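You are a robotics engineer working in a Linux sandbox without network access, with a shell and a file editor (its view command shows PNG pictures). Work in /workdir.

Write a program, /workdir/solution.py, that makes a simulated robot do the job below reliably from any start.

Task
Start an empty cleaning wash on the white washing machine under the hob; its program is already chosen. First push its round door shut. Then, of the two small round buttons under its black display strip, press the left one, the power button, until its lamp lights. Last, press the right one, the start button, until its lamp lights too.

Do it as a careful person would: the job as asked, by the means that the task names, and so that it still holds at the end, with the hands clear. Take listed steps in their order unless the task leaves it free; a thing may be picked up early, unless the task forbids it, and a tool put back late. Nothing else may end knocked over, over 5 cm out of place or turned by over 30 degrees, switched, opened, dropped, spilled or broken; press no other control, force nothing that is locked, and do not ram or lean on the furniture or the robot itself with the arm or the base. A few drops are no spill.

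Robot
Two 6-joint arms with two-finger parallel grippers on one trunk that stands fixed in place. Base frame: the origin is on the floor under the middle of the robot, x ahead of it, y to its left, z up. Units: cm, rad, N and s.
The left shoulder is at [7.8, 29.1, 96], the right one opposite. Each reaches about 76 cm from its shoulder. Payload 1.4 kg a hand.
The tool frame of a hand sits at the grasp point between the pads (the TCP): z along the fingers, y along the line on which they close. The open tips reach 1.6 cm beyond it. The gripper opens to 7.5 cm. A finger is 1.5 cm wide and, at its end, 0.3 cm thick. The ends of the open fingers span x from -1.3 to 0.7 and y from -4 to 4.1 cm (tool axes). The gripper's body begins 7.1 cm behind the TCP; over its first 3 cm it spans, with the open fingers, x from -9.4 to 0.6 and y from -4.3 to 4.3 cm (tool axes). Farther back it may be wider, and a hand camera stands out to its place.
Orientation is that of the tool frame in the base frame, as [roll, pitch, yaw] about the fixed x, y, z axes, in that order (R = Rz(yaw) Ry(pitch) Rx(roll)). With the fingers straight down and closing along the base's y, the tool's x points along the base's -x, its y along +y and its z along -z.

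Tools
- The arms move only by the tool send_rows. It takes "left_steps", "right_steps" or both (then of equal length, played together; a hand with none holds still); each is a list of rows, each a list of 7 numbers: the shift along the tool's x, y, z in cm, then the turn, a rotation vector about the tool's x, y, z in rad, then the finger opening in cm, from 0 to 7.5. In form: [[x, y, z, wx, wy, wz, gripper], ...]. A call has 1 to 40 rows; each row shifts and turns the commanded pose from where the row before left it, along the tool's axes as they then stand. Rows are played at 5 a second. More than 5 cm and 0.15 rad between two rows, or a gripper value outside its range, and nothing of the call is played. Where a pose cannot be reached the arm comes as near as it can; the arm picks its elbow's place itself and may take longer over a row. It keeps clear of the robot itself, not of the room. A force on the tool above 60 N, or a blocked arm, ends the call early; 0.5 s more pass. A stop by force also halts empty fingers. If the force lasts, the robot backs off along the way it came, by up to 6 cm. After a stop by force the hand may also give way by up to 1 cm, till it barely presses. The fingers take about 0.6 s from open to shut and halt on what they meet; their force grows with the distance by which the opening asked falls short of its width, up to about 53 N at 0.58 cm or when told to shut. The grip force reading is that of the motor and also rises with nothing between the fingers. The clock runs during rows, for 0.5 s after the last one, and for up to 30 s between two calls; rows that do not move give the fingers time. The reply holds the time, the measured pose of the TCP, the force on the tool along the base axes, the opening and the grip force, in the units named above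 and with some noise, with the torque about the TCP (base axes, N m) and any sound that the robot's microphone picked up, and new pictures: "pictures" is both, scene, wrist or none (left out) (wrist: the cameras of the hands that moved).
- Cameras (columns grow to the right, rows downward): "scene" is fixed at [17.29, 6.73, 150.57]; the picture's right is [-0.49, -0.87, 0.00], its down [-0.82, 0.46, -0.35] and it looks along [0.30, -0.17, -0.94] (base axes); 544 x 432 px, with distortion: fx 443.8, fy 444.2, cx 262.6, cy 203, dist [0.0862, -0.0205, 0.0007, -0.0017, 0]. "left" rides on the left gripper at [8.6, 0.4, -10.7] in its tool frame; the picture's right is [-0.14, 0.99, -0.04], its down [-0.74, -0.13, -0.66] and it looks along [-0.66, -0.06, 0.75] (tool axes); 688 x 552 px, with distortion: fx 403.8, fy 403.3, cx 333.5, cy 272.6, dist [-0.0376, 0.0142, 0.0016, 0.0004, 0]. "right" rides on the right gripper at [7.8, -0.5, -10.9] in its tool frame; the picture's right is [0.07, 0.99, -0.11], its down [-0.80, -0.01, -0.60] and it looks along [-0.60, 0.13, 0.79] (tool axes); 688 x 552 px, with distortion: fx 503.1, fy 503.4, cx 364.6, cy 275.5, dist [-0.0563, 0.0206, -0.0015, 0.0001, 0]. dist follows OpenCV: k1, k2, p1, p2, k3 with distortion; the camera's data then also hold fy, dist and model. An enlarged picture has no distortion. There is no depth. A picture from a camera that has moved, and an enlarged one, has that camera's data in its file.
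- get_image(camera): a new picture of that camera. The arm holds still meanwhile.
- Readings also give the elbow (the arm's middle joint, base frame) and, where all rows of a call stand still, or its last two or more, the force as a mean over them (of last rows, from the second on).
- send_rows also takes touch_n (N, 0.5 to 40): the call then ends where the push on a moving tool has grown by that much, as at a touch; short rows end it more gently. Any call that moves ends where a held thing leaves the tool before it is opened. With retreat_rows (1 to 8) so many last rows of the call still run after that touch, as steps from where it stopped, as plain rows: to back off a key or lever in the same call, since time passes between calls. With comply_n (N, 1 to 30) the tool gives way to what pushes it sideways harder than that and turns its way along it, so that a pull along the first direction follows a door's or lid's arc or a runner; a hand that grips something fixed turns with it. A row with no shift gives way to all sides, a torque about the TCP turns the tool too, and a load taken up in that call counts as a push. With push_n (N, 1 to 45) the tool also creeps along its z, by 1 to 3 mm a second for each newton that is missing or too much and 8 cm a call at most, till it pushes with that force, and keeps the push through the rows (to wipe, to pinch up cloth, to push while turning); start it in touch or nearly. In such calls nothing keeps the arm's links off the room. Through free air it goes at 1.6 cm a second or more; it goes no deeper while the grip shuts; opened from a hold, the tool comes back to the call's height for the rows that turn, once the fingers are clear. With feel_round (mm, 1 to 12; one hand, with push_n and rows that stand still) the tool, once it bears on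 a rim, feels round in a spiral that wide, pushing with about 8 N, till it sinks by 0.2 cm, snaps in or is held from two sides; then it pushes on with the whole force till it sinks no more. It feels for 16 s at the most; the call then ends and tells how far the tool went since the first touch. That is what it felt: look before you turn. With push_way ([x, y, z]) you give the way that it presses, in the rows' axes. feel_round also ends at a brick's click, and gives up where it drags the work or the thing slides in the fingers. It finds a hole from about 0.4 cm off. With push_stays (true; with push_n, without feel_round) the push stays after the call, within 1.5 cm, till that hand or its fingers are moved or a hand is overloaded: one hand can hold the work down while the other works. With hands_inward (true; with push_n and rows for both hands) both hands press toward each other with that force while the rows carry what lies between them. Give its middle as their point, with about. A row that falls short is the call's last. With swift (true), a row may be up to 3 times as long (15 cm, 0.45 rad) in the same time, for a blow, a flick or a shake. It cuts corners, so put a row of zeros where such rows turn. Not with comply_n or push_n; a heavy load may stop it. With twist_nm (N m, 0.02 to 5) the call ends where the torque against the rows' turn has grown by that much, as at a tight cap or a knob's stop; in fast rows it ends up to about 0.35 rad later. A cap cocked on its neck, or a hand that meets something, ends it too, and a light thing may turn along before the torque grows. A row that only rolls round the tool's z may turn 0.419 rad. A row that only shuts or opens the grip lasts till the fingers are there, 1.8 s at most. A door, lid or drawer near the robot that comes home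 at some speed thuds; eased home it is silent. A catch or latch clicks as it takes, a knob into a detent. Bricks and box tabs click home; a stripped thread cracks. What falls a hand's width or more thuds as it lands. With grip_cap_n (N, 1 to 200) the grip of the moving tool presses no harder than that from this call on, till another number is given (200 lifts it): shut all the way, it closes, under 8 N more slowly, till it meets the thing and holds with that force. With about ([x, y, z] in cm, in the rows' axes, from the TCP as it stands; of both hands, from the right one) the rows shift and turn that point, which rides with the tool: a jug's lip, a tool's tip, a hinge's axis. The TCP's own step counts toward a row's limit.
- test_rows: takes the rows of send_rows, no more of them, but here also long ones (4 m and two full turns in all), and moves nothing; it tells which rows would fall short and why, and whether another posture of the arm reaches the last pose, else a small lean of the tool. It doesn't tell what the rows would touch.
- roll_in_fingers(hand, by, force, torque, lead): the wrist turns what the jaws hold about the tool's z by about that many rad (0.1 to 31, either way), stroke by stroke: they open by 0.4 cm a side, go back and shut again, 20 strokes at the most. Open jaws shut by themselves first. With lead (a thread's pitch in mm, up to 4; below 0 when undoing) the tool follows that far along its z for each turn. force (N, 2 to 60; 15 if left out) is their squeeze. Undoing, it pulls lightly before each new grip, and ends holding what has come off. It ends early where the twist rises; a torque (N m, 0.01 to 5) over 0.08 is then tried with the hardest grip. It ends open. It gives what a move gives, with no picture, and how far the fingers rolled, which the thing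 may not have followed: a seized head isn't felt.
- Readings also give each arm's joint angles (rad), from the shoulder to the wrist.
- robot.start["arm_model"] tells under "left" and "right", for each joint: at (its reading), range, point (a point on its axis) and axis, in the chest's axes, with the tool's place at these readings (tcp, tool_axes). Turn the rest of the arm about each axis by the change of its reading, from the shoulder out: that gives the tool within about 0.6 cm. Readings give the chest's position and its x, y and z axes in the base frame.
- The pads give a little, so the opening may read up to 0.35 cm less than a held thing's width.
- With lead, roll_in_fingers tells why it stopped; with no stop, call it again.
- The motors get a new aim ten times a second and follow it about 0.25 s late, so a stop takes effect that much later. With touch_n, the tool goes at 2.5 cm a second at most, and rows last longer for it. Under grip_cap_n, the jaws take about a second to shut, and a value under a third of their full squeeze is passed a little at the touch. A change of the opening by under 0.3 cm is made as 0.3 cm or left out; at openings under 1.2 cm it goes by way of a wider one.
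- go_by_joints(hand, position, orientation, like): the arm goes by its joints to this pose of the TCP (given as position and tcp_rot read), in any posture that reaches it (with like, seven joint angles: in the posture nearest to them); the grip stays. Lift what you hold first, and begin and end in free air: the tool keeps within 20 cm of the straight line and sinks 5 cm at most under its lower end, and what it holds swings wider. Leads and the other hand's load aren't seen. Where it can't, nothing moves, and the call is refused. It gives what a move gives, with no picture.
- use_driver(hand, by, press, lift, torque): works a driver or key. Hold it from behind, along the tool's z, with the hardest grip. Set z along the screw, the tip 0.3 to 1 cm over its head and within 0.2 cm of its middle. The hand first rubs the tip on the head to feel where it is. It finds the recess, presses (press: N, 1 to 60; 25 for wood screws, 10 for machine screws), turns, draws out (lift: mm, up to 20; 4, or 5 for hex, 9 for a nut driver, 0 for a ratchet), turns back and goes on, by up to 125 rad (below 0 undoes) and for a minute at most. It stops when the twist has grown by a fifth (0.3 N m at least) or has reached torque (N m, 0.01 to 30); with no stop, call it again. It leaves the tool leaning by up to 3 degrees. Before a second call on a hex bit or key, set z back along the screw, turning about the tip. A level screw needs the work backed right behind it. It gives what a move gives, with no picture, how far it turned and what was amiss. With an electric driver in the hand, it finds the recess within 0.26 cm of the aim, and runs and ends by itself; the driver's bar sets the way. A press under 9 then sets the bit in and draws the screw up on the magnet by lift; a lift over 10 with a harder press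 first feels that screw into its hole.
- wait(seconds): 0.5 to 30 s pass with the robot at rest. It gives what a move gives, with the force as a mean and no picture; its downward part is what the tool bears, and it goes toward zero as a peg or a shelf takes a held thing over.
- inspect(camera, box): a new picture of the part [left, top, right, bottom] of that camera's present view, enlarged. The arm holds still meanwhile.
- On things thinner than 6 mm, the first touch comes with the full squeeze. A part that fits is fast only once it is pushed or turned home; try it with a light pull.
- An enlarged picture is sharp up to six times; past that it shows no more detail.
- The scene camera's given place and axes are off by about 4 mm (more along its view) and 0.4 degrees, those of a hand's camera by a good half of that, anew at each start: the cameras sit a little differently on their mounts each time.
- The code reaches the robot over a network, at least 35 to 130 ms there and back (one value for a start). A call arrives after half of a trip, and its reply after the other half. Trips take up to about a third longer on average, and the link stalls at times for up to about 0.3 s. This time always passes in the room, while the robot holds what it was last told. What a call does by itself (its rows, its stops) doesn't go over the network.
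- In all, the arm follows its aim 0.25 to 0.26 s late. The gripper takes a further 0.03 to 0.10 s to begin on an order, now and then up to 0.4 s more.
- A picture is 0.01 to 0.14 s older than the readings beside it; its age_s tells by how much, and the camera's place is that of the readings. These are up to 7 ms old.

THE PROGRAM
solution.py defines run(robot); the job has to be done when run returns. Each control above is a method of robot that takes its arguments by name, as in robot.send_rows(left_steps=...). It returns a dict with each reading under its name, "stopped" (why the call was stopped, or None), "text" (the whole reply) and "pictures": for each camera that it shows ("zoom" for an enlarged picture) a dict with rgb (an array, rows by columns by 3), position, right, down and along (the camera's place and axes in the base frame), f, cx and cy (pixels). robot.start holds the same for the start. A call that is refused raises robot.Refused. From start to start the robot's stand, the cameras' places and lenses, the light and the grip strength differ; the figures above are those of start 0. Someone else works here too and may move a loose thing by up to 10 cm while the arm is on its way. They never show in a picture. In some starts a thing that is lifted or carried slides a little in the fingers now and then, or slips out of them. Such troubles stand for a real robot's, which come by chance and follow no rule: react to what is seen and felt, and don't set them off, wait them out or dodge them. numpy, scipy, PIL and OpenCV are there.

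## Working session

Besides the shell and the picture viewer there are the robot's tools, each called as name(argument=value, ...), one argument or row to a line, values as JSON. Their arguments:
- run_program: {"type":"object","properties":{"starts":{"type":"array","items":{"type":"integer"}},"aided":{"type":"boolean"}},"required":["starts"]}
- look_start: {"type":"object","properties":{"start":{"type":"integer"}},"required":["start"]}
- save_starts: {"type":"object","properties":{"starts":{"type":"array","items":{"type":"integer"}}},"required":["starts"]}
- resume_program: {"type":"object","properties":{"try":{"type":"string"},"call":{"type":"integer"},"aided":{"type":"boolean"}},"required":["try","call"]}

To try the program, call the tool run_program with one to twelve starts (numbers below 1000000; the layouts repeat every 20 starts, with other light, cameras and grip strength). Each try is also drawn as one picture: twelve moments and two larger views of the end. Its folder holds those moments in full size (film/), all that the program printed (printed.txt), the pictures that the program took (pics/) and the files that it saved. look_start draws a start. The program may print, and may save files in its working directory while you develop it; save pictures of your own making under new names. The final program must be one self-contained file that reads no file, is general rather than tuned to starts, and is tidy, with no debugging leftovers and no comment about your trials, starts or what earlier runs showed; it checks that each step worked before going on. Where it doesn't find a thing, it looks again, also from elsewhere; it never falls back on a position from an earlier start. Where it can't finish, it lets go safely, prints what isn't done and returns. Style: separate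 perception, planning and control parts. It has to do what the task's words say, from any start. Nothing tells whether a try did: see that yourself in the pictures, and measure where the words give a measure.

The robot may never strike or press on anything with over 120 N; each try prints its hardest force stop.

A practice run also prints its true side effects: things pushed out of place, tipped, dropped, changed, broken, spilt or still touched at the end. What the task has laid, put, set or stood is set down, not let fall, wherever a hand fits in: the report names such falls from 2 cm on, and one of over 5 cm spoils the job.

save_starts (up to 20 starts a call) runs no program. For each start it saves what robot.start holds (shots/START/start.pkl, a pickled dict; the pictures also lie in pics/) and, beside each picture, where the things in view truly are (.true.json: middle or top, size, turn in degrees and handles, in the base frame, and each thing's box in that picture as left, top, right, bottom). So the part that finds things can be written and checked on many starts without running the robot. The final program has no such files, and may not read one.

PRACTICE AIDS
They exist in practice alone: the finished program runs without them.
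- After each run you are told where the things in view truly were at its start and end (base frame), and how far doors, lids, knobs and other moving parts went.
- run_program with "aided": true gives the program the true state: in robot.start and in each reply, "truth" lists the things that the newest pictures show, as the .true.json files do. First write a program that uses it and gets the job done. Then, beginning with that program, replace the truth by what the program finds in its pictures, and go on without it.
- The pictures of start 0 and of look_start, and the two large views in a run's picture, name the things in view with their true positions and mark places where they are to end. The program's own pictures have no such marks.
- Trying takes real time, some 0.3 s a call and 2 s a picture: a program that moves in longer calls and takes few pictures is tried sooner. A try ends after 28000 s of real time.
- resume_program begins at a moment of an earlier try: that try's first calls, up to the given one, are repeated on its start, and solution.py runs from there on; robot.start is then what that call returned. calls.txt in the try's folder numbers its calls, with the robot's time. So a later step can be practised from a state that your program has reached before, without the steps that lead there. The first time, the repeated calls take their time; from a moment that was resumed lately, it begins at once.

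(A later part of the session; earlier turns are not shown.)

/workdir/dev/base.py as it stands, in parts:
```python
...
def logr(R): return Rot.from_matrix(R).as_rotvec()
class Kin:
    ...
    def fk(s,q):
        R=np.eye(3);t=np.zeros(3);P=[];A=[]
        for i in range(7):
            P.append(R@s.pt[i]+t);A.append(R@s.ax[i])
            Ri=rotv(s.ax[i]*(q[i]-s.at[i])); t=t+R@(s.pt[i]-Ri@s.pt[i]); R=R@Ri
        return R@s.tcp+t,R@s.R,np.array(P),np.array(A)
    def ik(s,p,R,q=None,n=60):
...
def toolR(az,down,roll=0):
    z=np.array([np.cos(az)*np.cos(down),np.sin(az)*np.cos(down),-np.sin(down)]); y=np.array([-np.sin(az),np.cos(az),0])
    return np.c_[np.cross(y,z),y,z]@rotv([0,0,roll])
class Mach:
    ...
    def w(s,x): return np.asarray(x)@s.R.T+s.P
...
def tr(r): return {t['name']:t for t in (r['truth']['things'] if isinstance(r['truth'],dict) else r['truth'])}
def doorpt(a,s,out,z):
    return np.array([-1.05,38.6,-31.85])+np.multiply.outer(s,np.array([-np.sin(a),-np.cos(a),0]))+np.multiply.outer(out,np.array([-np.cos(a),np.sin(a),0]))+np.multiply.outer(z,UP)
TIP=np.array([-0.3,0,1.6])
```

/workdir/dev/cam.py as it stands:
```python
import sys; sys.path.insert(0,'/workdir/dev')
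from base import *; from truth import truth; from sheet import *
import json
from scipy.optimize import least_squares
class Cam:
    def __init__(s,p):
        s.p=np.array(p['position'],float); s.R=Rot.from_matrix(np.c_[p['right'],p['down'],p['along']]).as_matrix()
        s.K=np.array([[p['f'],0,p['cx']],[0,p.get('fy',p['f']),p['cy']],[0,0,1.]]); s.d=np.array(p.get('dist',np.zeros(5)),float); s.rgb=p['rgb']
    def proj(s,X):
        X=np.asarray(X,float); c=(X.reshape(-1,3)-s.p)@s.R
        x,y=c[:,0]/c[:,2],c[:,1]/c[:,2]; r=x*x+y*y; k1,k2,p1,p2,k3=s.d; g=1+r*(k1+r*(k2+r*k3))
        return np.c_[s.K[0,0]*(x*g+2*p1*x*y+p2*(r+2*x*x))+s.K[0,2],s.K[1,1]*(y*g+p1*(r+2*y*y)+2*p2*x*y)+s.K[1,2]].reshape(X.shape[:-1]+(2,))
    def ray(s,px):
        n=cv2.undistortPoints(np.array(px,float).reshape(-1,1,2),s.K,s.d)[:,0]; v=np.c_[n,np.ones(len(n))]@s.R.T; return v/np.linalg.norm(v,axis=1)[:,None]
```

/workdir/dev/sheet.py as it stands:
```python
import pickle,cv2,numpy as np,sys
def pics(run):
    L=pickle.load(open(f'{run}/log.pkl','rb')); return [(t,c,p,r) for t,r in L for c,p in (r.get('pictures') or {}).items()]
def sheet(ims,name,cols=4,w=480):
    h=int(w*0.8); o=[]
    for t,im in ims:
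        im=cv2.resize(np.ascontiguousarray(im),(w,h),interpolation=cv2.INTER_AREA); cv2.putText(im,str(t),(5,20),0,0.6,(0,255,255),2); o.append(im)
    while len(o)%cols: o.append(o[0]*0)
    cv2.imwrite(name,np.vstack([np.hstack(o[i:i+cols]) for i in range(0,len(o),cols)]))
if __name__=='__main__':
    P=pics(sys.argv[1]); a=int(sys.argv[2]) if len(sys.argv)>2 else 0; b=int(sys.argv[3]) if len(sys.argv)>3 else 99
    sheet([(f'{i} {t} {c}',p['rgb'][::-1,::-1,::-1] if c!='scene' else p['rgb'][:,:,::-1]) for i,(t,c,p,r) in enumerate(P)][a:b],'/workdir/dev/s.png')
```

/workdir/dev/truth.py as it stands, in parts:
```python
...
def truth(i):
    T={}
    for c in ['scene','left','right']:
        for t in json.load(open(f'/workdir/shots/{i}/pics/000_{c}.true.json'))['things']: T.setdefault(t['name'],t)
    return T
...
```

run_program(
  starts=[0,20],
  aided=true,
)

```text
start 0: the program ran to its end; ended at 54 s after 43 calls; force stops 0; side effects: none; picture: runs/005_start0/film.png
truly, at the start (base frame, cm): washing machine door middle [65.6, 9.4, 43.9], turned to 30.0 degrees (shut 0.0, open 130.0); washing machine power button middle [63.6, -11.7, 75.7], slid to -0.0 (shut 0.0, open 0.2); washing machine start button middle [56.9, -19.8, 75.7], slid to -0.0 (shut 0.0, open 0.2); washing machine program dial middle [73.0, 0.7, 77.3], turned to 90.0 degrees (shut 0.0, open 315.0); quilted pot grip middle [68.7, -28.2, 92.6]; microwave door middle [54.8, -50.1, 105.2], turned to 0.0 degrees (shut 0.0, open 95.0); seaside fridge magnet middle [49.6, -39.8, 65.6], turned -130.0 degrees
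truly, at the end (base frame, cm): washing machine door middle [71.9, 0.6, 43.9], turned to 3.9 degrees (shut 0.0, open 130.0); washing machine power button middle [63.6, -11.7, 75.7], slid to -0.0 (shut 0.0, open 0.2); washing machine start button middle [56.9, -19.8, 75.7], slid to -0.0 (shut 0.0, open 0.2); washing machine program dial middle [73.0, 0.7, 77.3], turned to 90.0 degrees (shut 0.0, open 315.0); seaside fridge magnet middle [49.6, -39.8, 65.6], turned -130.0 degrees; quilted pot grip middle [68.7, -28.2, 92.6]; microwave door middle [54.8, -50.1, 105.2], turned to 0.0 degrees (shut 0.0, open 95.0); purple fridge magnet middle [43.2, -47.5, 51.6], turned -130.0 degrees; microwave timer dial middle [39.8, -65.4, 100.3], turned to 0.0 degrees (shut 0.0, open 240.0)
truly, parts that move: washing machine door turns from 0 (shut) to 130 (open) degrees: 30 at the start, 2.2 to 30 on the way, 3.9 at the end; washing machine power button slides from 0 (shut) to 2 (open) mm: -0 at the start, -0 to 2 on the way, -0 at the end; washing machine start button slides from 0 (shut) to 2 (open) mm: -0 at the start, -0 to 2 on the way, -0 at the end; washing machine program dial turns from 0 (shut) to 315 (open) degrees: 90 at the start, 90 to 90 on the way, 90 at the end; microwave door turns from 0 (shut) to 95 (open) degrees: 0 at the start, 0 to 0 on the way, 0 at the end; washing machine soap drawer slides from 0 (shut) to 200 (open) mm: 0 at the start, 0 to 0 on the way, 0 at the end; microwave timer dial turns from 0 (shut) to 240 (open) degrees: 0 at the start, 0 to 0 on the way, 0 at the end; washing machine drum turns from 0 (shut) to 120 (open) degrees: 0 at the start, 0 to 0 on the way, 0 at the end
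t hand out of reach, approached as far as the arm can: row 1 (row 1: the arm is stretched; short by 0.4 cm and 0.0 rad)', 2.2, -0.0, -0.0]
o-1.7 left 26.0 tip [ -4.5   6.9 -17.7] lag [-5.   1.  -2.1] rot [-1.  7.  1.] F [-9.  1.  6.] ['left hand out of reach, approached as far as the arm can: row 1 (row 1: the arm is stretched; short by 0.4 cm and 0.0 rad)', 2.2, -0.0, -0.0]
back left 27.7 tip [-16.1   5.7 -15.9] lag [-3.  -0.2 -0.5] rot [-0.  1.  0.] F [ 4.  1. -6.] [3.9, -0.0, -0.0]
pre left 29.5 tip [-10.7   0.   -0.9] lag [-2.5  0.  -0.4] rot [-0.  0. -0.] F [ 4.  1. -4.] [3.9, -0.0, -0.0]
pre left 31.2 tip [-5.1 -0.   0.5] lag [-2.4 -0.   1. ] rot [ 0. -1. -0.] F [-9. -1.  5.] [3.9, -0.0, -0.0]
pre left 32.0 tip [-2.5  0.1 -0.5] lag [-2.3  0.1  0.9] rot [ 0. -1. -0.] F [-9. -0.  4.] [3.9, -0.0, -0.0]
n-1 left 34.0 tip [-1.1  0.1 -0.3] lag [-2.4  0.1  1.1] rot [ 0. -1. -0.] F [-6.  0.  3.] [3.9, -0.0, -0.0]
n-0.5 left 35.4 tip [-0.6  0.2 -0.4] lag [-2.4  0.2  1. ] rot [ 0. -1. -0.] F [-7. -1.  3.] [3.9, -0.0, -0.0]
n0 left 36.8 tip [-0.1  0.2 -0.3] lag [-2.3  0.2  1.1] rot [ 0. -1. -0.] F [-6.  0.  2.] [3.9, -0.0, -0.0]
n0.5 left 38.2 tip [ 0.3  0.2 -0.4] lag [-2.5  0.2  1. ] rot [ 0. -1. -0.] F [-9. -0.  4.] ['heard: click', 3.9, 0.2, -0.0]
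n1 left 39.5 tip [ 0.3  0.2 -0.5] lag [-3.   0.2  0.9] rot [ 0.  1. -0.] F [-21.  -2.   9.] [3.9, 0.2, -0.0]
off left 41.0 tip [-8.7 -0.2 -0.9] lag [-2.5 -0.2 -0.4] rot [ 0.  1. -0.] F [ 6.  0. -5.] [3.9, -0.0, -0.0]
pre left 42.4 tip [-11.  -10.6  -1.2] lag [-2.9 -0.  -0.7] rot [ 0.  1. -0.] F [ 5. -1. -6.] [3.9, -0.0, -0.0]
pre left 44.3 tip [ -5.2 -10.7   0.6] lag [-2.5 -0.2  1. ] rot [ 0. -1.  0.] F [-8.  0.  5.] [3.9, -0.0, -0.0]
pre left 45.1 tip [ -2.7 -10.5  -0.5] lag [-2.5 -0.2  1. ] rot [-0. -1.  0.] F [-12.   0.   5.] [3.9, -0.0, -0.0]
n-1 left 47.0 tip [ -1.1 -10.4  -0.4] lag [-2.4 -0.1  1. ] rot [-0. -1.  0.] F [-6. -0.  3.] [3.9, -0.0, -0.0]
n-0.5 left 48.4 tip [ -0.6 -10.5  -0.4] lag [-2.4 -0.2  1. ] rot [-0. -1.  0.] F [-7. -1.  2.] [3.9, -0.0, -0.0]
n0 left 49.9 tip [ -0.1 -10.5  -0.5] lag [-2.4 -0.2  1. ] rot [-0. -1.  0.] F [-7. -1.  2.] [3.9, -0.0, -0.0]
n0.5 left 51.2 tip [  0.3 -10.5  -0.5] lag [-2.5 -0.2  1. ] rot [-0. -0.  0.] F [-9.  1.  3.] ['heard: click', 3.9, -0.0, 0.2]
n1 left 52.6 tip [  0.4 -10.5  -0.6] lag [-3.  -0.2  0.9] rot [0. 1. 0.] F [-23.   2.   9.] [3.9, -0.0, 0.2]
off left 54.1 tip [ -9.  -10.1  -1.2] lag [-2.8  0.4 -0.7] rot [ 0.  1. -0.] F [ 6. -1. -5.] [3.9, -0.0, -0.0]

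start 20: the program ran to its end; ended at 65 s after 45 calls; force stops 0; side effects: none; picture: runs/005_start20/film.png
truly, at the start (base frame, cm): washing machine door middle [65.6, 9.4, 43.9], turned to 30.0 degrees (shut 0.0, open 130.0); washing machine power button middle [63.6, -11.7, 75.7], slid to -0.0 (shut 0.0, open 0.2); washing machine start button middle [56.9, -19.8, 75.7], slid to -0.0 (shut 0.0, open 0.2); quilted pot grip middle [68.7, -28.2, 92.6]; seaside fridge magnet middle [49.6, -39.8, 65.6], turned -130.0 degrees; microwave door middle [54.8, -50.0, 105.2], turned to 0.0 degrees (shut 0.0, open 95.0); gas hob front left knob middle [77.1, -23.1, 92.7], turned to 0.0 degrees (shut 0.0, open 160.0); washing machine program dial middle [73.0, 0.7, 77.3], turned to 90.0 degrees (shut 0.0, open 315.0); owl fridge magnet middle [32.6, -59.5, 67.6], turned -130.0 degrees
truly, at the end (base frame, cm): washing machine door middle [72.3, 0.3, 43.9], turned to 2.6 degrees (shut 0.0, open 130.0); washing machine power button middle [63.6, -11.7, 75.7], slid to -0.0 (shut 0.0, open 0.2); washing machine start button middle [56.9, -19.8, 75.7], slid to -0.0 (shut 0.0, open 0.2); washing machine program dial middle [73.0, 0.7, 77.3], turned to 90.0 degrees (shut 0.0, open 315.0); seaside fridge magnet middle [49.6, -39.8, 65.6], turned -130.0 degrees; quilted pot grip middle [68.7, -28.2, 92.6]; microwave door middle [54.8, -50.0, 105.2], turned to 0.0 degrees (shut 0.0, open 95.0); purple fridge magnet middle [43.2, -47.5, 51.6], turned -130.0 degrees; gas hob back left knob middle [86.3, -30.8, 92.7], turned to 0.0 degrees (shut 0.0, open 160.0); microwave timer dial middle [39.8, -65.4, 100.3], turned to 0.0 degrees (shut 0.0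, open 240.0)
truly, parts that move: washing machine door turns from 0 (shut) to 130 (open) degrees: 30 at the start, 1.9 to 30 on the way, 2.6 at the end; washing machine power button slides from 0 (shut) to 2 (open) mm: -0 at the start, -0 to 2 on the way, -0 at the end; washing machine start button slides from 0 (shut) to 2 (open) mm: -0 at the start, -0 to 2 on the way, -0 at the end; microwave door turns from 0 (shut) to 95 (open) degrees: 0 at the start, 0 to 0 on the way, 0 at the end; gas hob front left knob turns from 0 (shut) to 160 (open) degrees: 0 at the start, 0 to 0 on the way, 0 at the end; washing machine program dial turns from 0 (shut) to 315 (open) degrees: 90 at the start, 90 to 90 on the way, 90 at the end; washing machine soap drawer slides from 0 (shut) to 200 (open) mm: 0 at the start, 0 to 0 on the way, 0 at the end; washing machine drum turns from 0 (shut) to 120 (open) degrees: 0 at the start, 0 to 0 on the way, 0 at the end
  6.] F [-14.  -9.  11.] [2.1, -0.0, -0.0]
o-1.7 right 30.0 tip [ -5.1   0.9 -22.6] lag [-5.6  0.9 -1.5] rot [-3.  4.  7.] F [-18. -11.  12.] [1.9, -0.0, -0.0]
back right 31.6 tip [-13.4  -0.8 -21.8] lag [-0.3 -0.6 -0.8] rot [-1.  0.  0.] F [ 1. -2. -1.] [2.6, -0.0, -0.0]
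up right 33.9 tip [-19.7   1.7  -2.2] lag [ 0.1 -0.6 -0.9] rot [-1.  0. -0.] F [-0. -7. -0.] [2.6, -0.0, -0.0]
lookR right 37.2 tip [-21.3 -31.   22.5] lag [-0.2 -0.1 -0.3] rot [-1.  0.  0.] F [-3. -2. -4.] [2.6, -0.0, -0.0]
pre left 40.6 tip [-8.5  0.3 -0.1] lag [-0.3  0.3  0.4] rot [-0.  0.  1.] F [-6.  1.  4.] [2.6, -0.0, -0.0]
pre left 42.4 tip [-2.7  0.3  0.4] lag [-0.   0.3  0.8] rot [-0. -1.  0.] F [-8. -0.  4.] [2.6, -0.0, -0.0]
pre left 43.2 tip [-2.9 -0.2 -0.8] lag [-0.2  0.1  0.4] rot [-0.  0. -0.] F [-6. -0.  3.] [2.6, -0.0, -0.0]
n-1 left 45.2 tip [-1.1 -0.1 -0.5] lag [0.  0.2 0.8] rot [-0. -1. -0.] F [-6.  0.  3.] [2.6, -0.0, -0.0]
n-0.5 left 46.6 tip [-0.6 -0.1 -0.5] lag [0.1 0.2 0.7] rot [-0. -1. -0.] F [-5.  0.  2.] [2.6, -0.0, -0.0]
n0 left 47.9 tip [-0.1 -0.1 -0.5] lag [-0.   0.2  0.8] rot [-0. -1. -0.] F [-8. -0.  2.] [2.6, -0.0, -0.0]
n0.5 left 49.3 tip [ 0.3 -0.1 -0.5] lag [-0.1  0.2  0.7] rot [-0. -1. -0.] F [-10.   0.   4.] ['heard: click', 2.6, 0.2, -0.0]
n1 left 50.7 tip [ 0.3 -0.1 -0.7] lag [-0.5  0.2  0.6] rot [-0.  1.  0.] F [-24.  -1.   9.] [2.6, 0.2, -0.0]
off left 51.9 tip [-6.3 -0.2 -1.1] lag [-0.1 -0.2 -0.6] rot [-0.  0.  0.] F [ 8.  0. -6.] [2.6, -0.0, -0.0]
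pre left 53.3 tip [ -8.7 -10.4  -1.5] lag [-0.5  0.1 -1. ] rot [ 0.  1. -0.] F [ 6. -0. -4.] [2.6, -0.0, -0.0]
pre left 55.1 tip [ -2.7 -10.8   0.4] lag [-0.  -0.3  0.8] rot [ 0. -1. -0.] F [-7.  0.  3.] [2.6, -0.0, -0.0]
pre left 55.9 tip [ -2.8 -10.5  -0.9] lag [-0.2 -0.2  0.3] rot [ 0. -0.  0.] F [-7.  0.  3.] [2.6, -0.0, -0.0]
n-1 left 57.9 tip [ -1.1 -10.4  -0.4] lag [ 0.  -0.2  0.8] rot [-0. -1.  0.] F [-6. -0.  2.] [2.6, -0.0, -0.0]
n-0.5 left 59.2 tip [ -0.6 -10.4  -0.5] lag [ 0.  -0.2  0.8] rot [-0. -1.  0.] F [-6.  0.  2.] [2.6, -0.0, -0.0]
n0 left 60.6 tip [ -0.2 -10.4  -0.3] lag [ 0.  -0.2  0.9] rot [-0. -1.  0.] F [-7.  0.  2.] [2.6, -0.0, -0.0]
n0.5 left 62.0 tip [  0.3 -10.4  -0.5] lag [-0.1 -0.2  0.7] rot [-0. -1.  0.] F [-10.   1.   4.] ['heard: click', 2.6, -0.0, 0.14]
n1 left 63.4 tip [  0.4 -10.4  -0.7] lag [-0.5 -0.2  0.6] rot [0. 1. 0.] F [-20.   1.   8.] [2.6, -0.0, 0.2]
off left 64.6 tip [ -6.3 -10.1  -1. ] lag [-0.1  0.4 -0.5] rot [0. 0. 0.] F [ 8.  0. -5.] [2.6, -0.0, -0.0]
```

```bash
cd /workdir && head -22 runs/005_start0/printed.txt | cut -c1-210; echo;  head -22 runs/005_start20/printed.txt| cut -c1-210; python3 dev/sheet.py runs/005_start0 3
```

```text
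lookR right 1.6 tip [-21.  -30.8  22.9] lag [0.1 0.1 0.1] rot [-0.  0.  0.] F [-0.  3.  0.] [30.0, -0.0, -0.0]
lookL left 3.1 tip [-43.5   4.1  20.6] lag [ 0.6 -0.  -0.2] rot [0. 0. 0.] F [6. 1. 3.] [30.0, -0.0, -0.0]
above left 5.8 tip [-24.8  14.1   4.3] lag [-0.2 -0.2  0.2] rot [ 0.  0. -0.] F [-5. -4.  2.] [30.0, -0.0, -0.0]
pre left 7.7 tip [-24.3  14.5 -15.4] lag [0.  0.2 0.1] rot [0. 0. 0.] F [-1. -1.  5.] [30.0, -0.0, -0.0]
a30 left 9.3 tip [-19.9  12.1 -14.7] lag [0.4 0.2 0.7] rot [ 0. -1.  0.] F [-2.  1.  3.] [29.8, -0.0, -0.0]
a25 left 10.5 tip [-17.6  10.7 -14.8] lag [0.2 0.3 0.6] rot [ 0. -1.  0.] F [-4. -1.  4.] [24.6, -0.0, -0.0]
a20 left 11.7 tip [-15.    9.3 -14.7] lag [0.3 0.3 0.7] rot [ 0. -1.  0.] F [-5. -1.  6.] [19.5, -0.0, -0.0]
a15 left 12.9 tip [-12.4   8.2 -14.7] lag [0.3 0.3 0.7] rot [ 0. -1.  0.] F [-4.  0.  6.] [14.5, -0.0, -0.0]
a10 left 14.1 tip [ -9.7   7.3 -14.7] lag [0.2 0.3 0.7] rot [ 0. -1.  0.] F [-7. -1.  5.] [9.9, -0.0, -0.0]
a6 left 15.2 tip [ -7.5   6.8 -14.8] lag [0.2 0.4 0.6] rot [ 0. -1. -0.] F [-10.  -2.   7.] [5.9, -0.0, -0.0]
a4 left 16.2 tip [ -6.4   6.5 -14.7] lag [0.2 0.3 0.7] rot [ 0. -1. -0.] F [-10.  -2.   6.] [4.2, -0.0, -0.0]
a2 left 17.2 tip [ -5.4   6.4 -14.8] lag [0.1 0.4 0.6] rot [ 0. -0. -0.] F [-9. -1.  7.] [2.5, -0.0, -0.0]
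a1 left 18.0 tip [ -5.3   6.5 -15.2] lag [-0.4  0.5  0.2] rot [-0.  1.  0.] F [-17.  -2.  10.] [2.4, -0.0, -0.0]
a0 left 18.7 tip [ -5.3   6.5 -15.8] lag [-0.9  0.6 -0.4] rot [-0.  3.  0.] F [-16.  -2.   9.] [2.3, -0.0, -0.0]
o2.8 left 19.9 tip [ -5.2   6.6 -16.4] lag [-1.3  0.7 -0.9] rot [-1.  4.  1.] F [-18.  -2.  10.] [2.3, -0.0, -0.0]
o2.3 left 21.1 tip [ -5.2   6.6 -17. ] lag [-1.8  0.7 -1.5] rot [-1.  5.  1.] F [-17.  -2.  11.] [2.3, -0.0, -0.0]
o1.8 left 22.3 tip [ -5.2   6.7 -17.7] lag [-2.2  0.8 -2.2] rot [-1.  6.  1.] F [-15.  -0.  10.] [2.2, -0.0, -0.0]
o1.3 left 23.5 tip [ -5.1   6.7 -18.4] lag [-2.7  0.8 -2.8] rot [-1.  8.  1.] F [-3.  3.  3.] [2.2, -0.0, -0.0]
o0.3 left 24.4 tip [ -5.2   6.9 -18.6] lag [-3.8  1.  -2.9] rot [-1.  9.  1.] F [-7.  3.  5.] ['left hand out of reach, approached as far as the arm can: row 2 (row 2: the arm is stretched; short by 0.6 cm and 
o-0.7 left 25.2 tip [ -5.3   6.8 -18.8] lag [-4.9  0.9 -3.2] rot [-1.  9.  1.] F [-8.  2.  5.] ['left hand out of reach, approached as far as the arm can: row 1 (row 1: the arm is stretched; short by 0.4 cm and
o-1.7 left 26.0 tip [ -4.5   6.9 -17.7] lag [-5.   1.  -2.1] rot [-1.  7.  1.] F [-9.  1.  6.] ['left hand out of reach, approached as far as the arm can: row 1 (row 1: the arm is stretched; short by 0.4 cm and
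back left 27.7 tip [-16.1   5.7 -15.9] lag [-3.  -0.2 -0.5] rot [-0.  1.  0.] F [ 4.  1. -6.] [3.9, -0.0, -0.0]

lookR right 1.8 tip [-20.9 -30.6  22.8] lag [0.3 0.3 0.1] rot [ 0.  0. -0.] F [ 1.  1. -0.] [30.0, -0.0, -0.0]
lookL left 3.2 tip [-43.6   4.2  20.8] lag [0.5 0.1 0. ] rot [ 0. -0. -0.] F [4. 0. 2.] [30.0, -0.0, -0.0]
above right 7.0 tip [-27.5   9.1  -0.8] lag [0.1 0.2 0.5] rot [1. 0. 0.] F [  1. -13.   1.] [30.0, -0.0, -0.0]
pre right 9.0 tip [-27.4   9.1 -20.6] lag [-0.   0.1  0.4] rot [ 0.  0. -0.] F [  2. -14.   9.] [30.0, -0.0, -0.0]
a30 right 10.6 tip [-23.7   6.1 -21.7] lag [-0.4 -0.5 -0.7] rot [-1. -0.  0.] F [-1.  8. -5.] [29.5, -0.0, -0.0]
a25 right 12.0 tip [-20.8   4.3 -21.8] lag [-0.4 -0.6 -0.8] rot [-1.  0. -0.] F [-0.  5. -6.] [24.4, -0.0, -0.0]
a20 right 13.4 tip [-17.7   2.7 -21.8] lag [-0.3 -0.6 -0.8] rot [-1.  0. -0.] F [-0.  8. -8.] [19.4, -0.0, -0.0]
a15 right 14.7 tip [-14.6   1.4 -21.8] lag [-0.3 -0.6 -0.8] rot [-1.  0. -0.] F [ 0.  4. -5.] [14.7, -0.0, -0.0]
a10 right 16.1 tip [-11.4   0.4 -21.8] lag [-0.4 -0.6 -0.9] rot [-1.  0. -0.] F [-1.  1. -2.] [10.1, -0.0, -0.0]
a6 right 17.3 tip [ -8.9  -0.3 -21.8] lag [-0.5 -0.7 -0.8] rot [-1.  0.  0.] F [-0.  1. -2.] [6.2, -0.0, -0.0]
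a4 right 18.3 tip [ -7.5  -0.4 -21.6] lag [-0.5 -0.5 -0.6] rot [-1.  0.  0.] F [-2. -4.  4.] [4.3, -0.0, -0.0]
a2 right 19.2 tip [ -6.5  -0.3 -21.4] lag [-0.8 -0.3 -0.4] rot [-1.  1.  0.] F [-3. -4.  3.] [3.1, -0.0, -0.0]
a1 right 20.0 tip [ -6.1  -0.3 -21.3] lag [-1.  -0.2 -0.3] rot [-1.  1.  1.] F [-3. -3.  3.] [2.5, -0.0, -0.0]
a0 right 20.8 tip [ -6.   -0.1 -21.4] lag [-1.6  0.  -0.4] rot [-1.  1.  2.] F [-5. -1.  2.] [2.5, -0.0, -0.0]
o2.8 right 22.0 tip [ -5.9   0.1 -21.5] lag [-2.   0.2 -0.5] rot [-1.  2.  2.] F [-6. -5.  6.] [2.5, -0.0, -0.0]
o2.3 right 23.3 tip [ -5.8   0.2 -21.6] lag [-2.4  0.3 -0.6] rot [-1.  2.  3.] F [-7. -5.  6.] [2.4, -0.0, -0.0]
o1.8 right 24.5 tip [ -5.8   0.4 -21.7] lag [-2.8  0.5 -0.7] rot [-1.  3.  3.] F [-7. -5.  5.] [2.4, -0.0, -0.0]
o1.3 right 25.7 tip [ -5.7   0.5 -21.9] lag [-3.2  0.6 -0.8] rot [-1.  3.  4.] F [-8. -4.  5.] [2.3, -0.0, -0.0]
o0.3 right 27.1 tip [ -5.5   0.7 -22.1] lag [-4.   0.8 -1. ] rot [-1.  4.  5.] F [-9. -5.  7.] [2.3, -0.0, -0.0]
o-0.7 right 28.4 tip [ -5.3   0.8 -22.3] lag [-4.8  0.9 -1.3] rot [-2.  4.  6.] F [-14.  -9.  11.] [2.1, -0.0, -0.0]
o-1.7 right 30.0 tip [ -5.1   0.9 -22.6] lag [-5.6  0.9 -1.5] rot [-3.  4.  7.] F [-18. -11.  12.] [1.9, -0.0, -0.0]
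back right 31.6 tip [-13.4  -0.8 -21.8] lag [-0.3 -0.6 -0.8] rot [-1.  0.  0.] F [ 1. -2. -1.] [2.6, -0.0, -0.0]
```

View /workdir/dev/s.png

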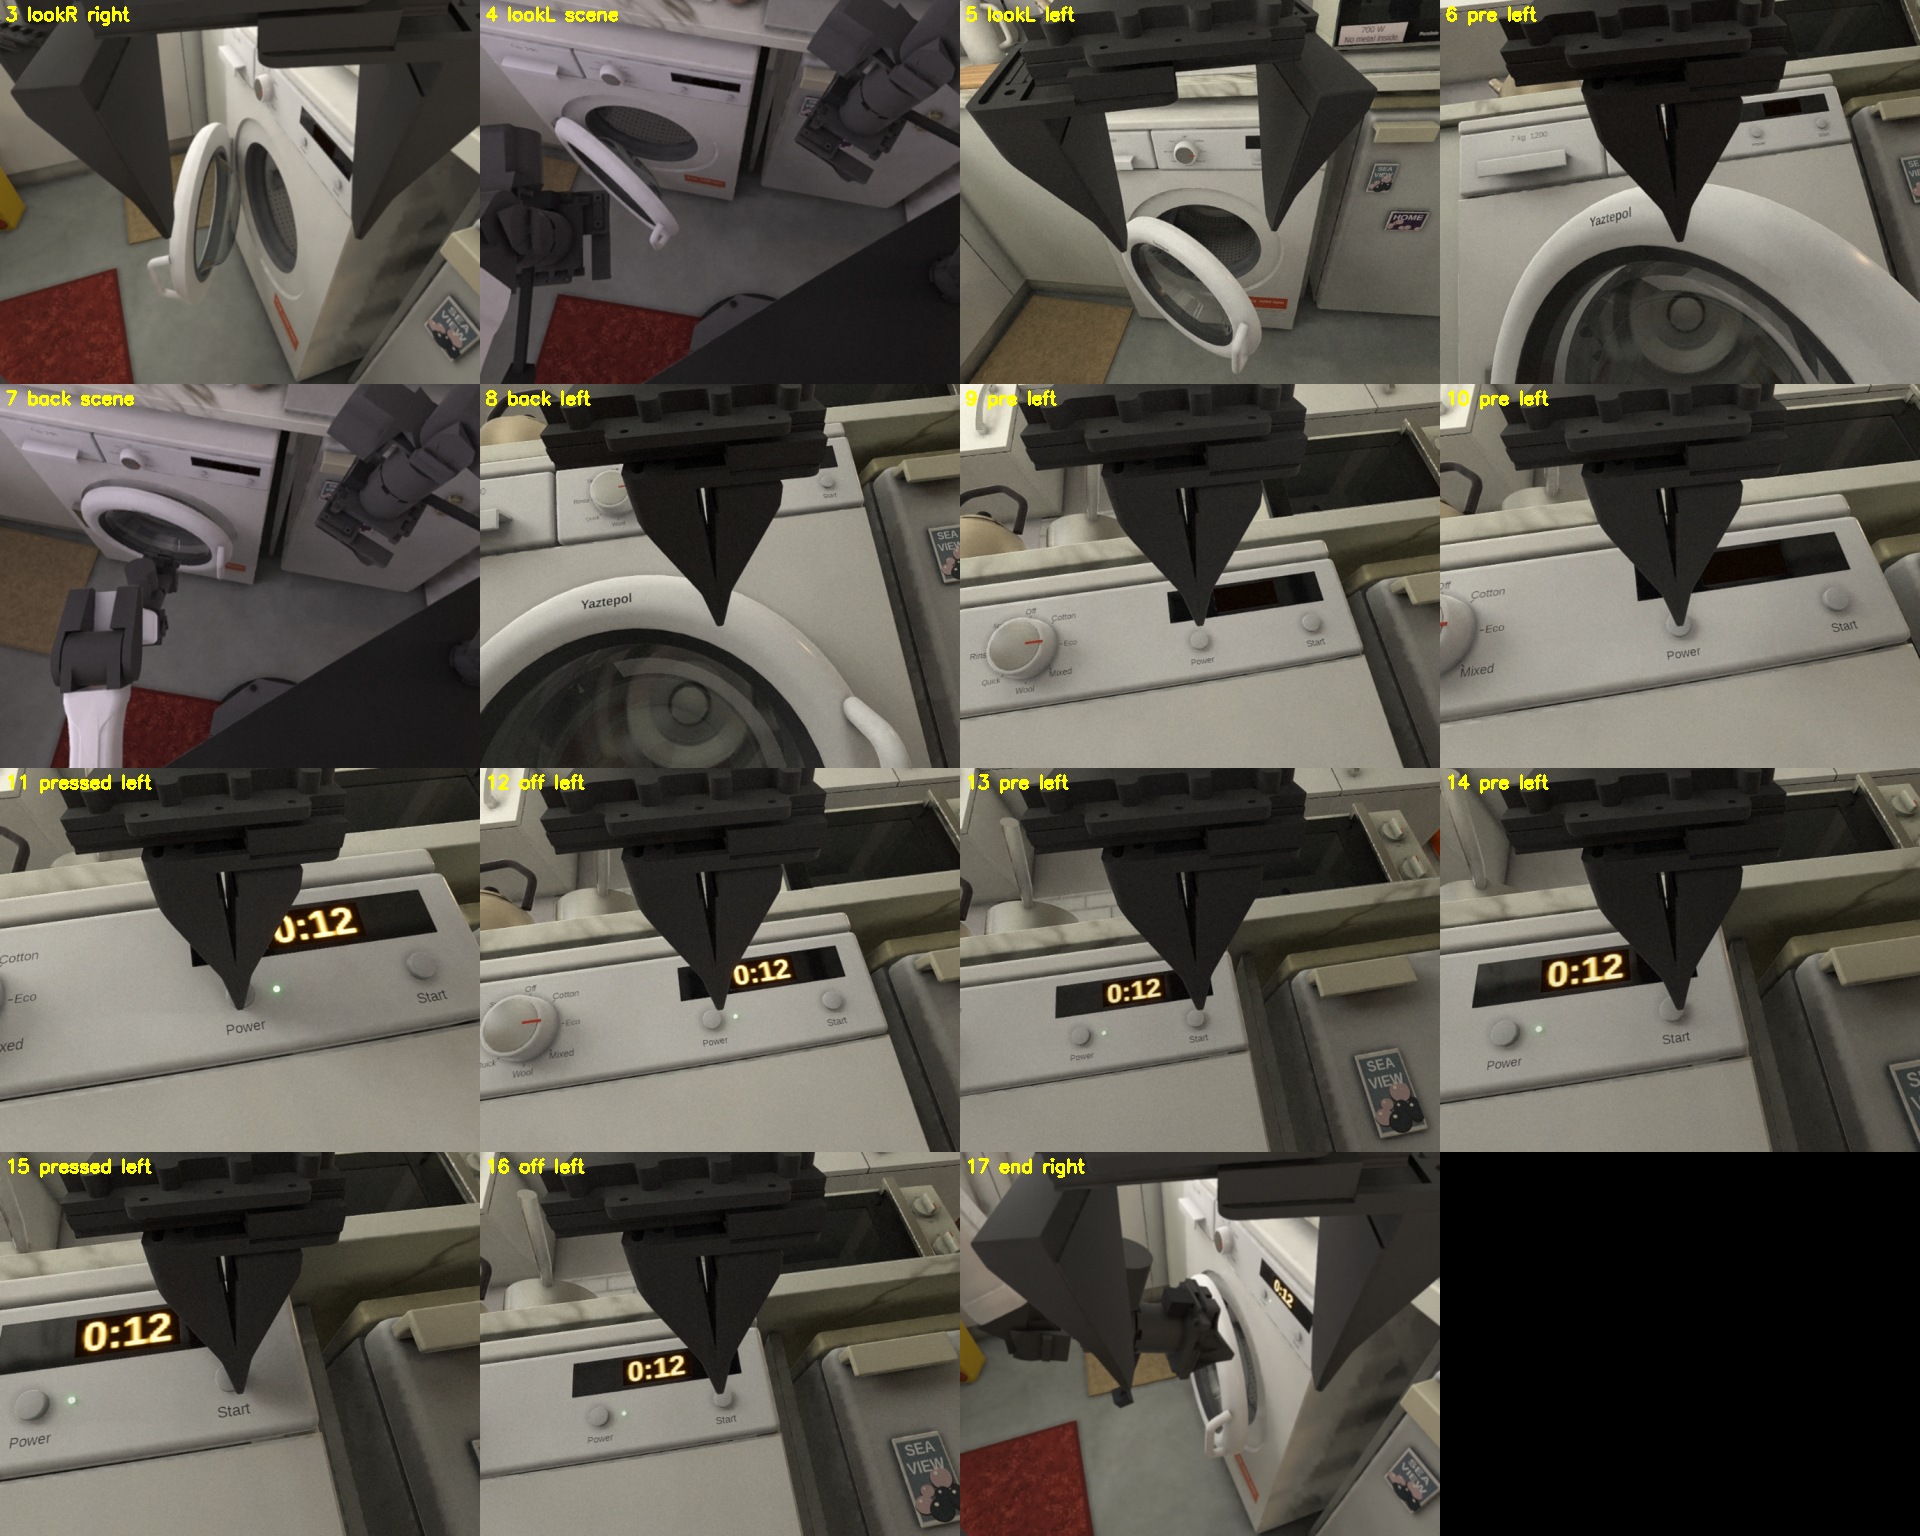

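```bash
cd /workdir/dev && cat > stiff.py <<'E'
from cam import *
d=np.radians
for run,h,phi,dn,az in [('005_start0','left',60,30,0),('005_start20','right',35,35,40)]:
    L=pickle.load(open(f'/workdir/runs/{run}/log.pkl','rb')); st=L[0][1]; M=Mach(tr(st)); k=Kin(st,h)
    s,z=23.2+19*np.cos(d(phi)),19*np.sin(d(phi)); T=toolR(M.yaw+d(az),d(dn))
    at=lambda a,o,up=0:M.w(doorpt(d(a),s,o,z+up))-T@TIP
    for t,r in L:
        if t=='back':break
        if t[0]=='a' and t!='above': p=at(float(t[1:]),3.3)
        elif t[0]=='o': p=at(0,float(t[1:]))
        else: continue
        q=np.array(r[h+'_joint angles']); qc,e=k.ik(p,T,q); p0,R0,P,A=k.fk(q)
        F=np.array(r.get(h+'_mean force',r[h+'_force'])); tau=np.cross(A,p0-P)@F/100+A@r[h+'_ft_torque']
        j=[0,1,3,4,5,6]
        print(t,'dq',(100*(q-qc)[j]).round(1),'tau',tau[j].round(2),'fkerr',(p0-r[h+'_position']).round(2))
E
python3 stiff.py
```

```text
a30 dq [ 0.  -1.2  0.2 -0.7  0.1  0.2] tau [-0.67 -0.91 -0.09 -0.33  0.05 -0.12] fkerr [ 0.01 -0.01 -0.01]
a25 dq [-0.5 -1.   0.6 -0.7 -0.5 -0.3] tau [-0.31 -0.63  0.56 -0.11 -0.09 -0.04] fkerr [-0.06  0.02 -0.07]
a20 dq [-0.4 -1.   0.  -0.5 -0.1 -0.1] tau [-0.09 -1.79  0.12 -0.39 -0.28 -0.03] fkerr [ 0.02  0.03 -0.03]
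a15 dq [-0.5 -1.3  0.2 -0.2 -0.3 -0.2] tau [-0.7  -2.25 -0.56 -0.59 -0.01 -0.05] fkerr [ 0.   -0.   -0.04]
a10 dq [-0.5 -1.3  0.6 -1.  -0.4 -0.2] tau [-0.36 -1.08  0.47 -0.11 -0.15 -0.03] fkerr [ 0.05 -0.01  0.04]
a6 dq [-0.6 -0.9  0.3 -0.4 -0.5 -0.6] tau [ 0.07 -1.22  0.75  0.05 -0.31  0.01] fkerr [-0.05 -0.01 -0.07]
a4 dq [-0.4 -1.5  0.8 -0.2 -0.4 -0.6] tau [ 0.17 -0.7   0.99  0.27 -0.34  0.01] fkerr [-0.04 -0.04 -0.05]
a2 dq [-0.7 -1.9  1.5 -0.  -0.6 -0.6] tau [-0.09 -1.05  0.57  0.13 -0.25  0.02] fkerr [-0.01 -0.03  0.02]
a1 dq [-1.  -2.2  2.   2.4 -0.3 -0.3] tau [-0.44 -0.96  1.51  0.68 -0.33  0.01] fkerr [0.05 0.06 0.01]
a0 dq [-1.1 -2.   2.2  4.8 -0.2 -0.4] tau [-0.25 -0.38  1.67  0.88 -0.37  0.06] fkerr [-0.07 -0.03 -0.05]
o2.8 dq [-1.3 -1.7  2.   6.9 -0.2 -0.5] tau [-0.71 -0.58  1.79  1.15 -0.29  0.04] fkerr [-0.02 -0.05  0.01]
o2.3 dq [-1.5 -1.1  1.9  8.7 -0.1 -0.4] tau [-0.79 -0.46  1.74  1.28 -0.3   0.04] fkerr [-0.01 -0.05 -0.  ]
o1.8 dq [-1.7 -0.2  1.1 10.6  0.2 -0.5] tau [-1.17 -0.2   1.58  1.35 -0.13  0.03] fkerr [-0.   -0.03  0.03]
o1.3 dq [-1.9  1.4 -1.  13.4  0.3 -0.6] tau [-1.31 -0.23  0.52  0.66  0.1  -0.05] fkerr [-0.01  0.   -0.06]
o0.3 dq [-2.5  1.7 -1.6 16.   0.3 -0.8] tau [-2.42 -0.98 -0.26  0.21  0.42 -0.2 ] fkerr [ 0.    0.01 -0.01]
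o-0.7 dq [ -2.6   7.1 -10.7  20.1   0.   -1. ] tau [-2.11 -0.57  0.07  0.47  0.31 -0.14] fkerr [ 0.01 -0.05  0.  ]
o-1.7 dq [ -2.9   7.4 -12.8  19.5  -0.2  -1.1] tau [-1.73 -1.01 -0.22  0.36  0.22 -0.11] fkerr [-0.01  0.04 -0.04]
a30 dq [0.8 1.3 0.1 0.1 0.5 0.5] tau [ 1.04 -0.4  -1.53 -0.83 -0.85  0.28] fkerr [ 0.02 -0.02  0.03]
a25 dq [ 0.7  1.5 -0.4  0.8  0.5  0.6] tau [ 0.58  0.86 -0.53 -0.23 -0.61  0.18] fkerr [ 0.04 -0.01  0.03]
a20 dq [ 0.5  1.6 -0.4  0.8  0.3  0.5] tau [ 1.19  1.37 -0.8  -0.22 -0.99  0.24] fkerr [-0.03 -0.01  0.01]
a15 dq [ 0.4  1.6 -0.3  0.6  0.4  0.5] tau [ 0.38  1.07 -0.27  0.01 -0.48  0.12] fkerr [ 0.04 -0.01  0.04]
a10 dq [ 0.5  1.6 -0.1  0.4  0.3  0.4] tau [ 0.38  0.57  0.12  0.11 -0.2   0.13] fkerr [-0.01  0.01 -0.01]
a6 dq [0.6 1.1 0.8 0.5 0.3 0.5] tau [ 0.47  0.59  0.09  0.14 -0.22  0.06] fkerr [-0.03  0.06  0.01]
a4 dq [0.5 0.5 0.9 0.5 0.2 0.5] tau [-0.21  0.04  0.96  0.32  0.31 -0.06] fkerr [0.02 0.02 0.03]
a2 dq [ 1.1 -0.2  1.3  0.8 -0.1  0.4] tau [ 0.4   0.32  1.08  0.4   0.14 -0.  ] fkerr [0.01 0.05 0.04]
a1 dq [ 1.3 -0.6  2.   0.9 -0.7  0.6] tau [ 0.71  0.05  0.9   0.34  0.06 -0.06] fkerr [-0.05 -0.02 -0.03]
a0 dq [ 2.  -0.9  2.   1.7 -1.7  0.8] tau [ 1.84  0.32  0.75  0.31 -0.36  0.11] fkerr [ 0.02 -0.02  0.04]
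o2.8 dq [ 2.6 -0.9  2.1  1.8 -2.5  0.9] tau [ 1.6  -0.46  1.23  0.37 -0.01 -0.05] fkerr [0.06 0.02 0.05]
o2.3 dq [ 3.1 -0.8  2.3  2.1 -3.7  1. ] tau [ 1.89 -0.23  1.54  0.54 -0.1   0.  ] fkerr [-0.04  0.02 -0.05]
o1.8 dq [ 3.7 -0.8  2.1  2.8 -4.1  1.3] tau [ 2.63 -0.34  1.51  0.54 -0.32  0.03] fkerr [-0.03  0.05  0.01]
o1.3 dq [ 4.  -0.8  2.2  3.1 -5.2  1.5] tau [ 2.83 -0.2   1.57  0.62 -0.39  0.02] fkerr [ 0.04 -0.01  0.03]
o0.3 dq [ 5.  -1.1  3.   3.7 -7.   2. ] tau [ 3.49 -0.13  1.86  0.78 -0.61  0.09] fkerr [-0.01  0.08  0.02]
o-0.7 dq [ 6.1 -1.3  3.8  4.6 -6.9  1.2] tau [ 4.65 -0.57  2.19  0.52 -0.52  0.1 ] fkerr [-0.03 -0.03 -0.  ]
o-1.7 dq [ 7.7 -1.2  3.9  5.6 -5.7  0.9] tau [ 5.97 -0.83  2.51  0.61 -0.45  0.02] fkerr [0.03 0.03 0.06]
```

```bash
cd /workdir/dev && cat >> base.py <<'E'
def bfk(k,q):
    N=len(q);R=np.tile(np.eye(3),(N,1,1));t=np.zeros((N,3));P=[];A=[]
    for i in range(7):
        P.append(R@k.pt[i]+t);A.append(R@k.ax[i])
        R=R@Rot.from_rotvec(np.outer(q[:,i]-k.at[i],k.ax[i])).as_matrix(); t=P[-1]-R@k.pt[i]
    return R@k.tcp+t,R@k.R,np.stack(P,1),np.stack(A,1)
def bik(k,p,R,q=None,n=30):
    q=np.tile(k.at if q is None else q,(len(p),1)) if q is None or np.ndim(q)==1 else q
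    for _ in range(n):
        p0,R0,P,A=bfk(k,q); e=np.c_[p-p0,20*logr(R@R0.transpose(0,2,1))]
        Jt=np.concatenate([np.cross(A,p0[:,None]-P),20*A],2)
        dq=(Jt@np.linalg.solve(Jt.transpose(0,2,1)@Jt+np.eye(6),e[...,None]))[...,0]
        dq*=np.minimum(1,0.35/(np.abs(dq).max(1)+1e-9))[:,None]; q=np.clip(q+dq,k.rng[:,0],k.rng[:,1])
    return q,np.linalg.norm(e,axis=1)
KJ=np.array([80,80,80,80,10,10,10.])*100
def latch_plans(k,M,rolls=(0,),Fh=30):
    d=np.radians
    G=np.array(np.meshgrid([25,35,45,55,65,75],np.arange(-30,61,7.5),np.arange(-10,46,5),rolls)).reshape(4,-1).T
    s,z=23.2+19*np.cos(d(G[:,0])),19*np.sin(d(G[:,0])); tip=M.w(doorpt(0,s,3+0*s,z))
    R=np.array([toolR(M.yaw+d(a),d(b),d(c)) for _,a,b,c in G]); q,e=bik(k,tip-R@TIP,R)
    _,_,P,A=bfk(k,q); tau=np.cross(A,tip[:,None]-P)@M.R[:,0]*(44.4/s)[:,None]; qc=q+tau*Fh/KJ
    j=[0,1,3,4,5,6]
    ok=(e<0.1)&(np.minimum(qc,q)>k.rng[:,0]+0.03)[:,j].all(1)&(np.maximum(qc,q)<k.rng[:,1]-0.03)[:,j].all(1)&(qc[:,3]>0.4)
    cost=np.linalg.norm(tau[:,4:],axis=1); cost[~ok]=1e9; o=np.argsort(cost)[:ok.sum()]
    return G[o],cost[o],tau[o],q[o],tip[o],R[o]
E
cat > reach3.py <<'E'
from cam import *
for i in [0,1,2,3,6,8,9,11,13,18]:
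    st=pickle.load(open(f'/workdir/shots/{i}/start.pkl','rb')); M=Mach(truth(i))
    for h in ['left','right']:
      for rolls in [(0,),(-110,-80,-45,45,80,110)]:
        G,c,tau,q,_,_=latch_plans(Kin(st,h),M,rolls)
        print(i,h,len(G),*((G[0],c[0].round(1),tau[0].round(),q[0]) if len(G) else ()))
E
time python3 reach3.py
```

```text
0 left 158 [75.   7.5  0.   0. ] 7.4 [ 25. -51.   0. -34.  -6.  -4.   1.] [ 0.43  2.01  0.    0.61 -1.05  1.44 -0.  ]
0 left 764 [ 65.    7.5   5.  -45. ] 7.1 [ 18. -48.   0. -32.  -7.   1.   1.] [ 0.44  2.02  0.    0.61 -0.97  1.44  0.77]
0 right 338 [35. 15. 10.  0.] 8.1 [-58. -11.   0.  -8.  -3.   8.  -1.] [ 0.63  2.01  0.    0.74 -0.83  2.61  0.3 ]
0 right 1335 [ 35.   22.5  15.  -45. ] 8.2 [-58. -11.   0.  -8.  -3.   7.  -2.] [ 0.63  2.    0.    0.71 -0.71  2.46 -0.45]
1 left 464 [65.  0. -5.  0.] 2.6 [ 10. -49.   0. -33.  -3.   0.  -0.] [ 0.52  2.    0.    0.86 -1.38  1.41  0.01]
1 left 1959 [75.  -7.5 -5.  45. ] 1.2 [ 16. -52.   0. -34.  -1.  -1.  -0.] [ 0.46  2.02  0.    0.81 -1.35  1.23 -0.75]
1 right 423 [45.  0.  5.  0.] 3.6 [-59.  -8.   0.  -6.  -2.   3.   0.] [ 0.72  1.98  0.    0.68 -0.63  2.95  0.46]
1 right 1696 [ 45.    7.5  10.  -45. ] 3.8 [-59.  -8.   0.  -6.  -2.   3.  -1.] [ 0.72  1.98  0.    0.63 -0.52  2.79 -0.28]
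2 left 322 [35.   7.5  5.   0. ] 5.9 [-31. -34.   0. -25.  -5.  -2.   1.] [ 0.78  2.02  0.    0.99 -1.3   2.48  0.11]
2 left 1277 [ 45.   -7.5  10.  110. ] 3.3 [-31. -35.   0. -25.  -3.  -1.  -1.] [ 0.74  2.02  0.    1.1  -1.34  2.17 -1.8 ]
2 right 486 [55.   7.5  0.   0. ] 4.7 [-48. -31.   0. -22.  -3.   3.  -1.] [ 0.87  1.99  0.    0.88 -1.3   2.3   0.  ]
2 right 2255 [ 55.    7.5   5.  -45. ] 4.4 [-48. -30.   0. -21.  -4.  -0.  -1.] [ 0.91  2.01  0.    0.75 -1.07  2.34 -0.7 ]
3 left 475 [25. 15. 10.  0.] 10.4 [ -4. -46.   0. -34.  -9.  -5.   1.] [ 0.91  2.02  0.    0.93 -1.19  2.01  0.08]
3 left 2429 [  55.   15.    5. -110.] 1.7 [  4. -46.   0. -33.  -1.  -1.  -0.] [ 0.68  1.98  0.    1.11 -1.43  1.79  1.94]
3 right 367 [45.   7.5  0.   0. ] 3.0 [-55.  -2.   0.  -1.  -0.   3.  -1.] [ 0.81  1.96  0.    1.05 -1.44  2.97 -0.  ]
3 right 1557 [ 45.    7.5   5.  -80. ] 0.7 [-55.  -1.   0.  -1.  -0.  -0.  -1.] [ 0.82  2.01  0.    0.76 -0.69  2.96 -0.9 ]
6 left 163 [75.   7.5  0.   0. ] 7.4 [ 24. -53.   0. -35.  -6.  -4.   1.] [ 0.53  2.03  0.    0.61 -1.07  1.45 -0.  ]
6 left 787 [65.  -7.5  5.  45. ] 7.3 [ 17. -49.   0. -34.  -7.  -1.  -1.] [ 0.55  2.01  0.    0.66 -1.01  1.21 -0.82]
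6 right 405 [45.   7.5  5.   0. ] 5.0 [-59.  -7.   0.  -5.  -1.   5.  -1.] [ 0.65  1.96  0.    0.85 -0.92  2.86  0.31]
6 right 1566 [ 45.    7.5  10.  -45. ] 4.0 [-59.  -6.   0.  -4.  -2.   3.  -1.] [ 0.66  2.02  0.    0.56 -0.41  2.83 -0.21]
8 left 157 [75.  0.  0.  0.] 6.4 [ 12. -54.   0. -36.  -6.  -0.  -0.] [ 0.62  2.    0.    0.67 -1.1   1.42  0.  ]
8 left 752 [ 65.    7.5   5.  -45. ] 7.3 [  6. -50.   0. -35.  -7.   1.   1.] [ 0.67  2.    0.    0.69 -1.03  1.61  0.79]
8 right 397 [55.  0.  0.  0.] 0.9 [-58.  -8.   0.  -6.  -1.   0.  -0.] [ 0.63  1.98  0.    0.93 -1.34  2.97 -0.  ]
8 right 1610 [  45.     7.5   10.  -110. ] 1.3 [-51.  -8.   0.  -6.  -1.  -0.  -1.] [ 0.64  2.01  0.    0.88 -0.78  2.8  -1.4 ]
9 left 128 [75.  0.  0.  0.] 6.3 [ 16. -52.   0. -34.  -6.  -0.  -0.] [ 0.57  2.02  0.    0.59 -1.03  1.37  0.  ]
9 left 642 [ 65.    7.5   5.  -45. ] 7.3 [ 10. -49.   0. -33.  -7.   1.   1.] [ 0.62  2.    0.    0.63 -0.97  1.55  0.78]
9 right 418 [45.   7.5  0.   0. ] 3.1 [-54.  -9.   0.  -6.  -1.   3.  -1.] [ 0.61  2.01  0.    0.97 -1.4   2.82  0.  ]
9 right 1716 [ 45.    7.5   5.  -45. ] 1.8 [-54.  -8.   0.  -6.  -1.   1.  -1.] [ 0.62  1.96  0.    0.89 -1.01  2.82 -0.52]
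11 left 223 [65.  0.  0.  0.] 5.7 [ 16. -48.   0. -32.  -6.  -0.  -0.] [ 0.66  2.    0.    0.68 -1.11  1.34 -0.  ]
11 left 1069 [ 75.  15.   5. -80.] 4.8 [ 23. -51.   0. -33.  -4.  -1.   1.] [ 0.61  2.02  0.    0.63 -0.99  1.56  1.4 ]
11 right 361 [55.   7.5  0.   0. ] 3.2 [-60.  -2.   0.  -2.  -0.   3.  -1.] [ 0.64  1.91  0.    1.09 -1.42  2.97  0.  ]
11 right 1543 [  35.     7.5   10.  -110. ] 0.7 [-48.  -2.   0.  -1.  -0.   0.  -1.] [ 0.65  2.02  0.    0.85 -0.48  2.9  -1.12]
13 left 452 [ 55. -30.   0.   0.] 13.2 [  8. -45.   0. -32.  -5.  12.  -3.] [ 0.39  1.97  0.    0.94 -1.34  0.7   0.  ]
13 left 2313 [  55.   15.    5. -110.] 1.7 [  8. -47.   0. -32.  -1.  -1.  -0.] [ 0.6   2.03  0.    1.08 -1.45  1.7   1.93]
13 right 365 [55. 15.  0.  0.] 6.3 [-66.  -0.   0.  -0.  -0.   6.  -1.] [ 0.83  1.99  0.    0.87 -1.29  2.87  0.  ]
13 right 1472 [ 45.    7.5   5.  -45. ] 2.7 [-59.   0.   0.   0.   0.   3.  -1.] [ 0.84  2.02  0.    0.62 -0.47  2.99 -0.18]
18 left 492 [ 65. -15.  -5.   0.] 7.4 [  9. -48.   0. -33.  -2.   7.  -2.] [ 0.65  1.99  0.    0.89 -1.41  1.06  0.05]
18 left 2353 [65.  -7.5 -5.  45. ] 1.1 [  9. -49.   0. -33.  -1.  -1.  -0.] [ 0.76  2.01  0.    0.95 -1.48  1.3  -0.76]
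18 right 257 [25.  22.5 15.   0. ] 11.4 [-38.   1.   0.   1.   0.  11.  -2.] [ 0.69  1.81  0.    1.79 -1.39  2.69  0.58]
18 right 1322 [  35.     7.5    5.  -110. ] 0.9 [-41.   5.   0.   4.   1.  -0.  -0.] [ 0.77  1.98  0.    1.03 -0.17  3.05 -0.66]
real	0m16.197s
user	0m16.057s
sys	0m0.298s
```

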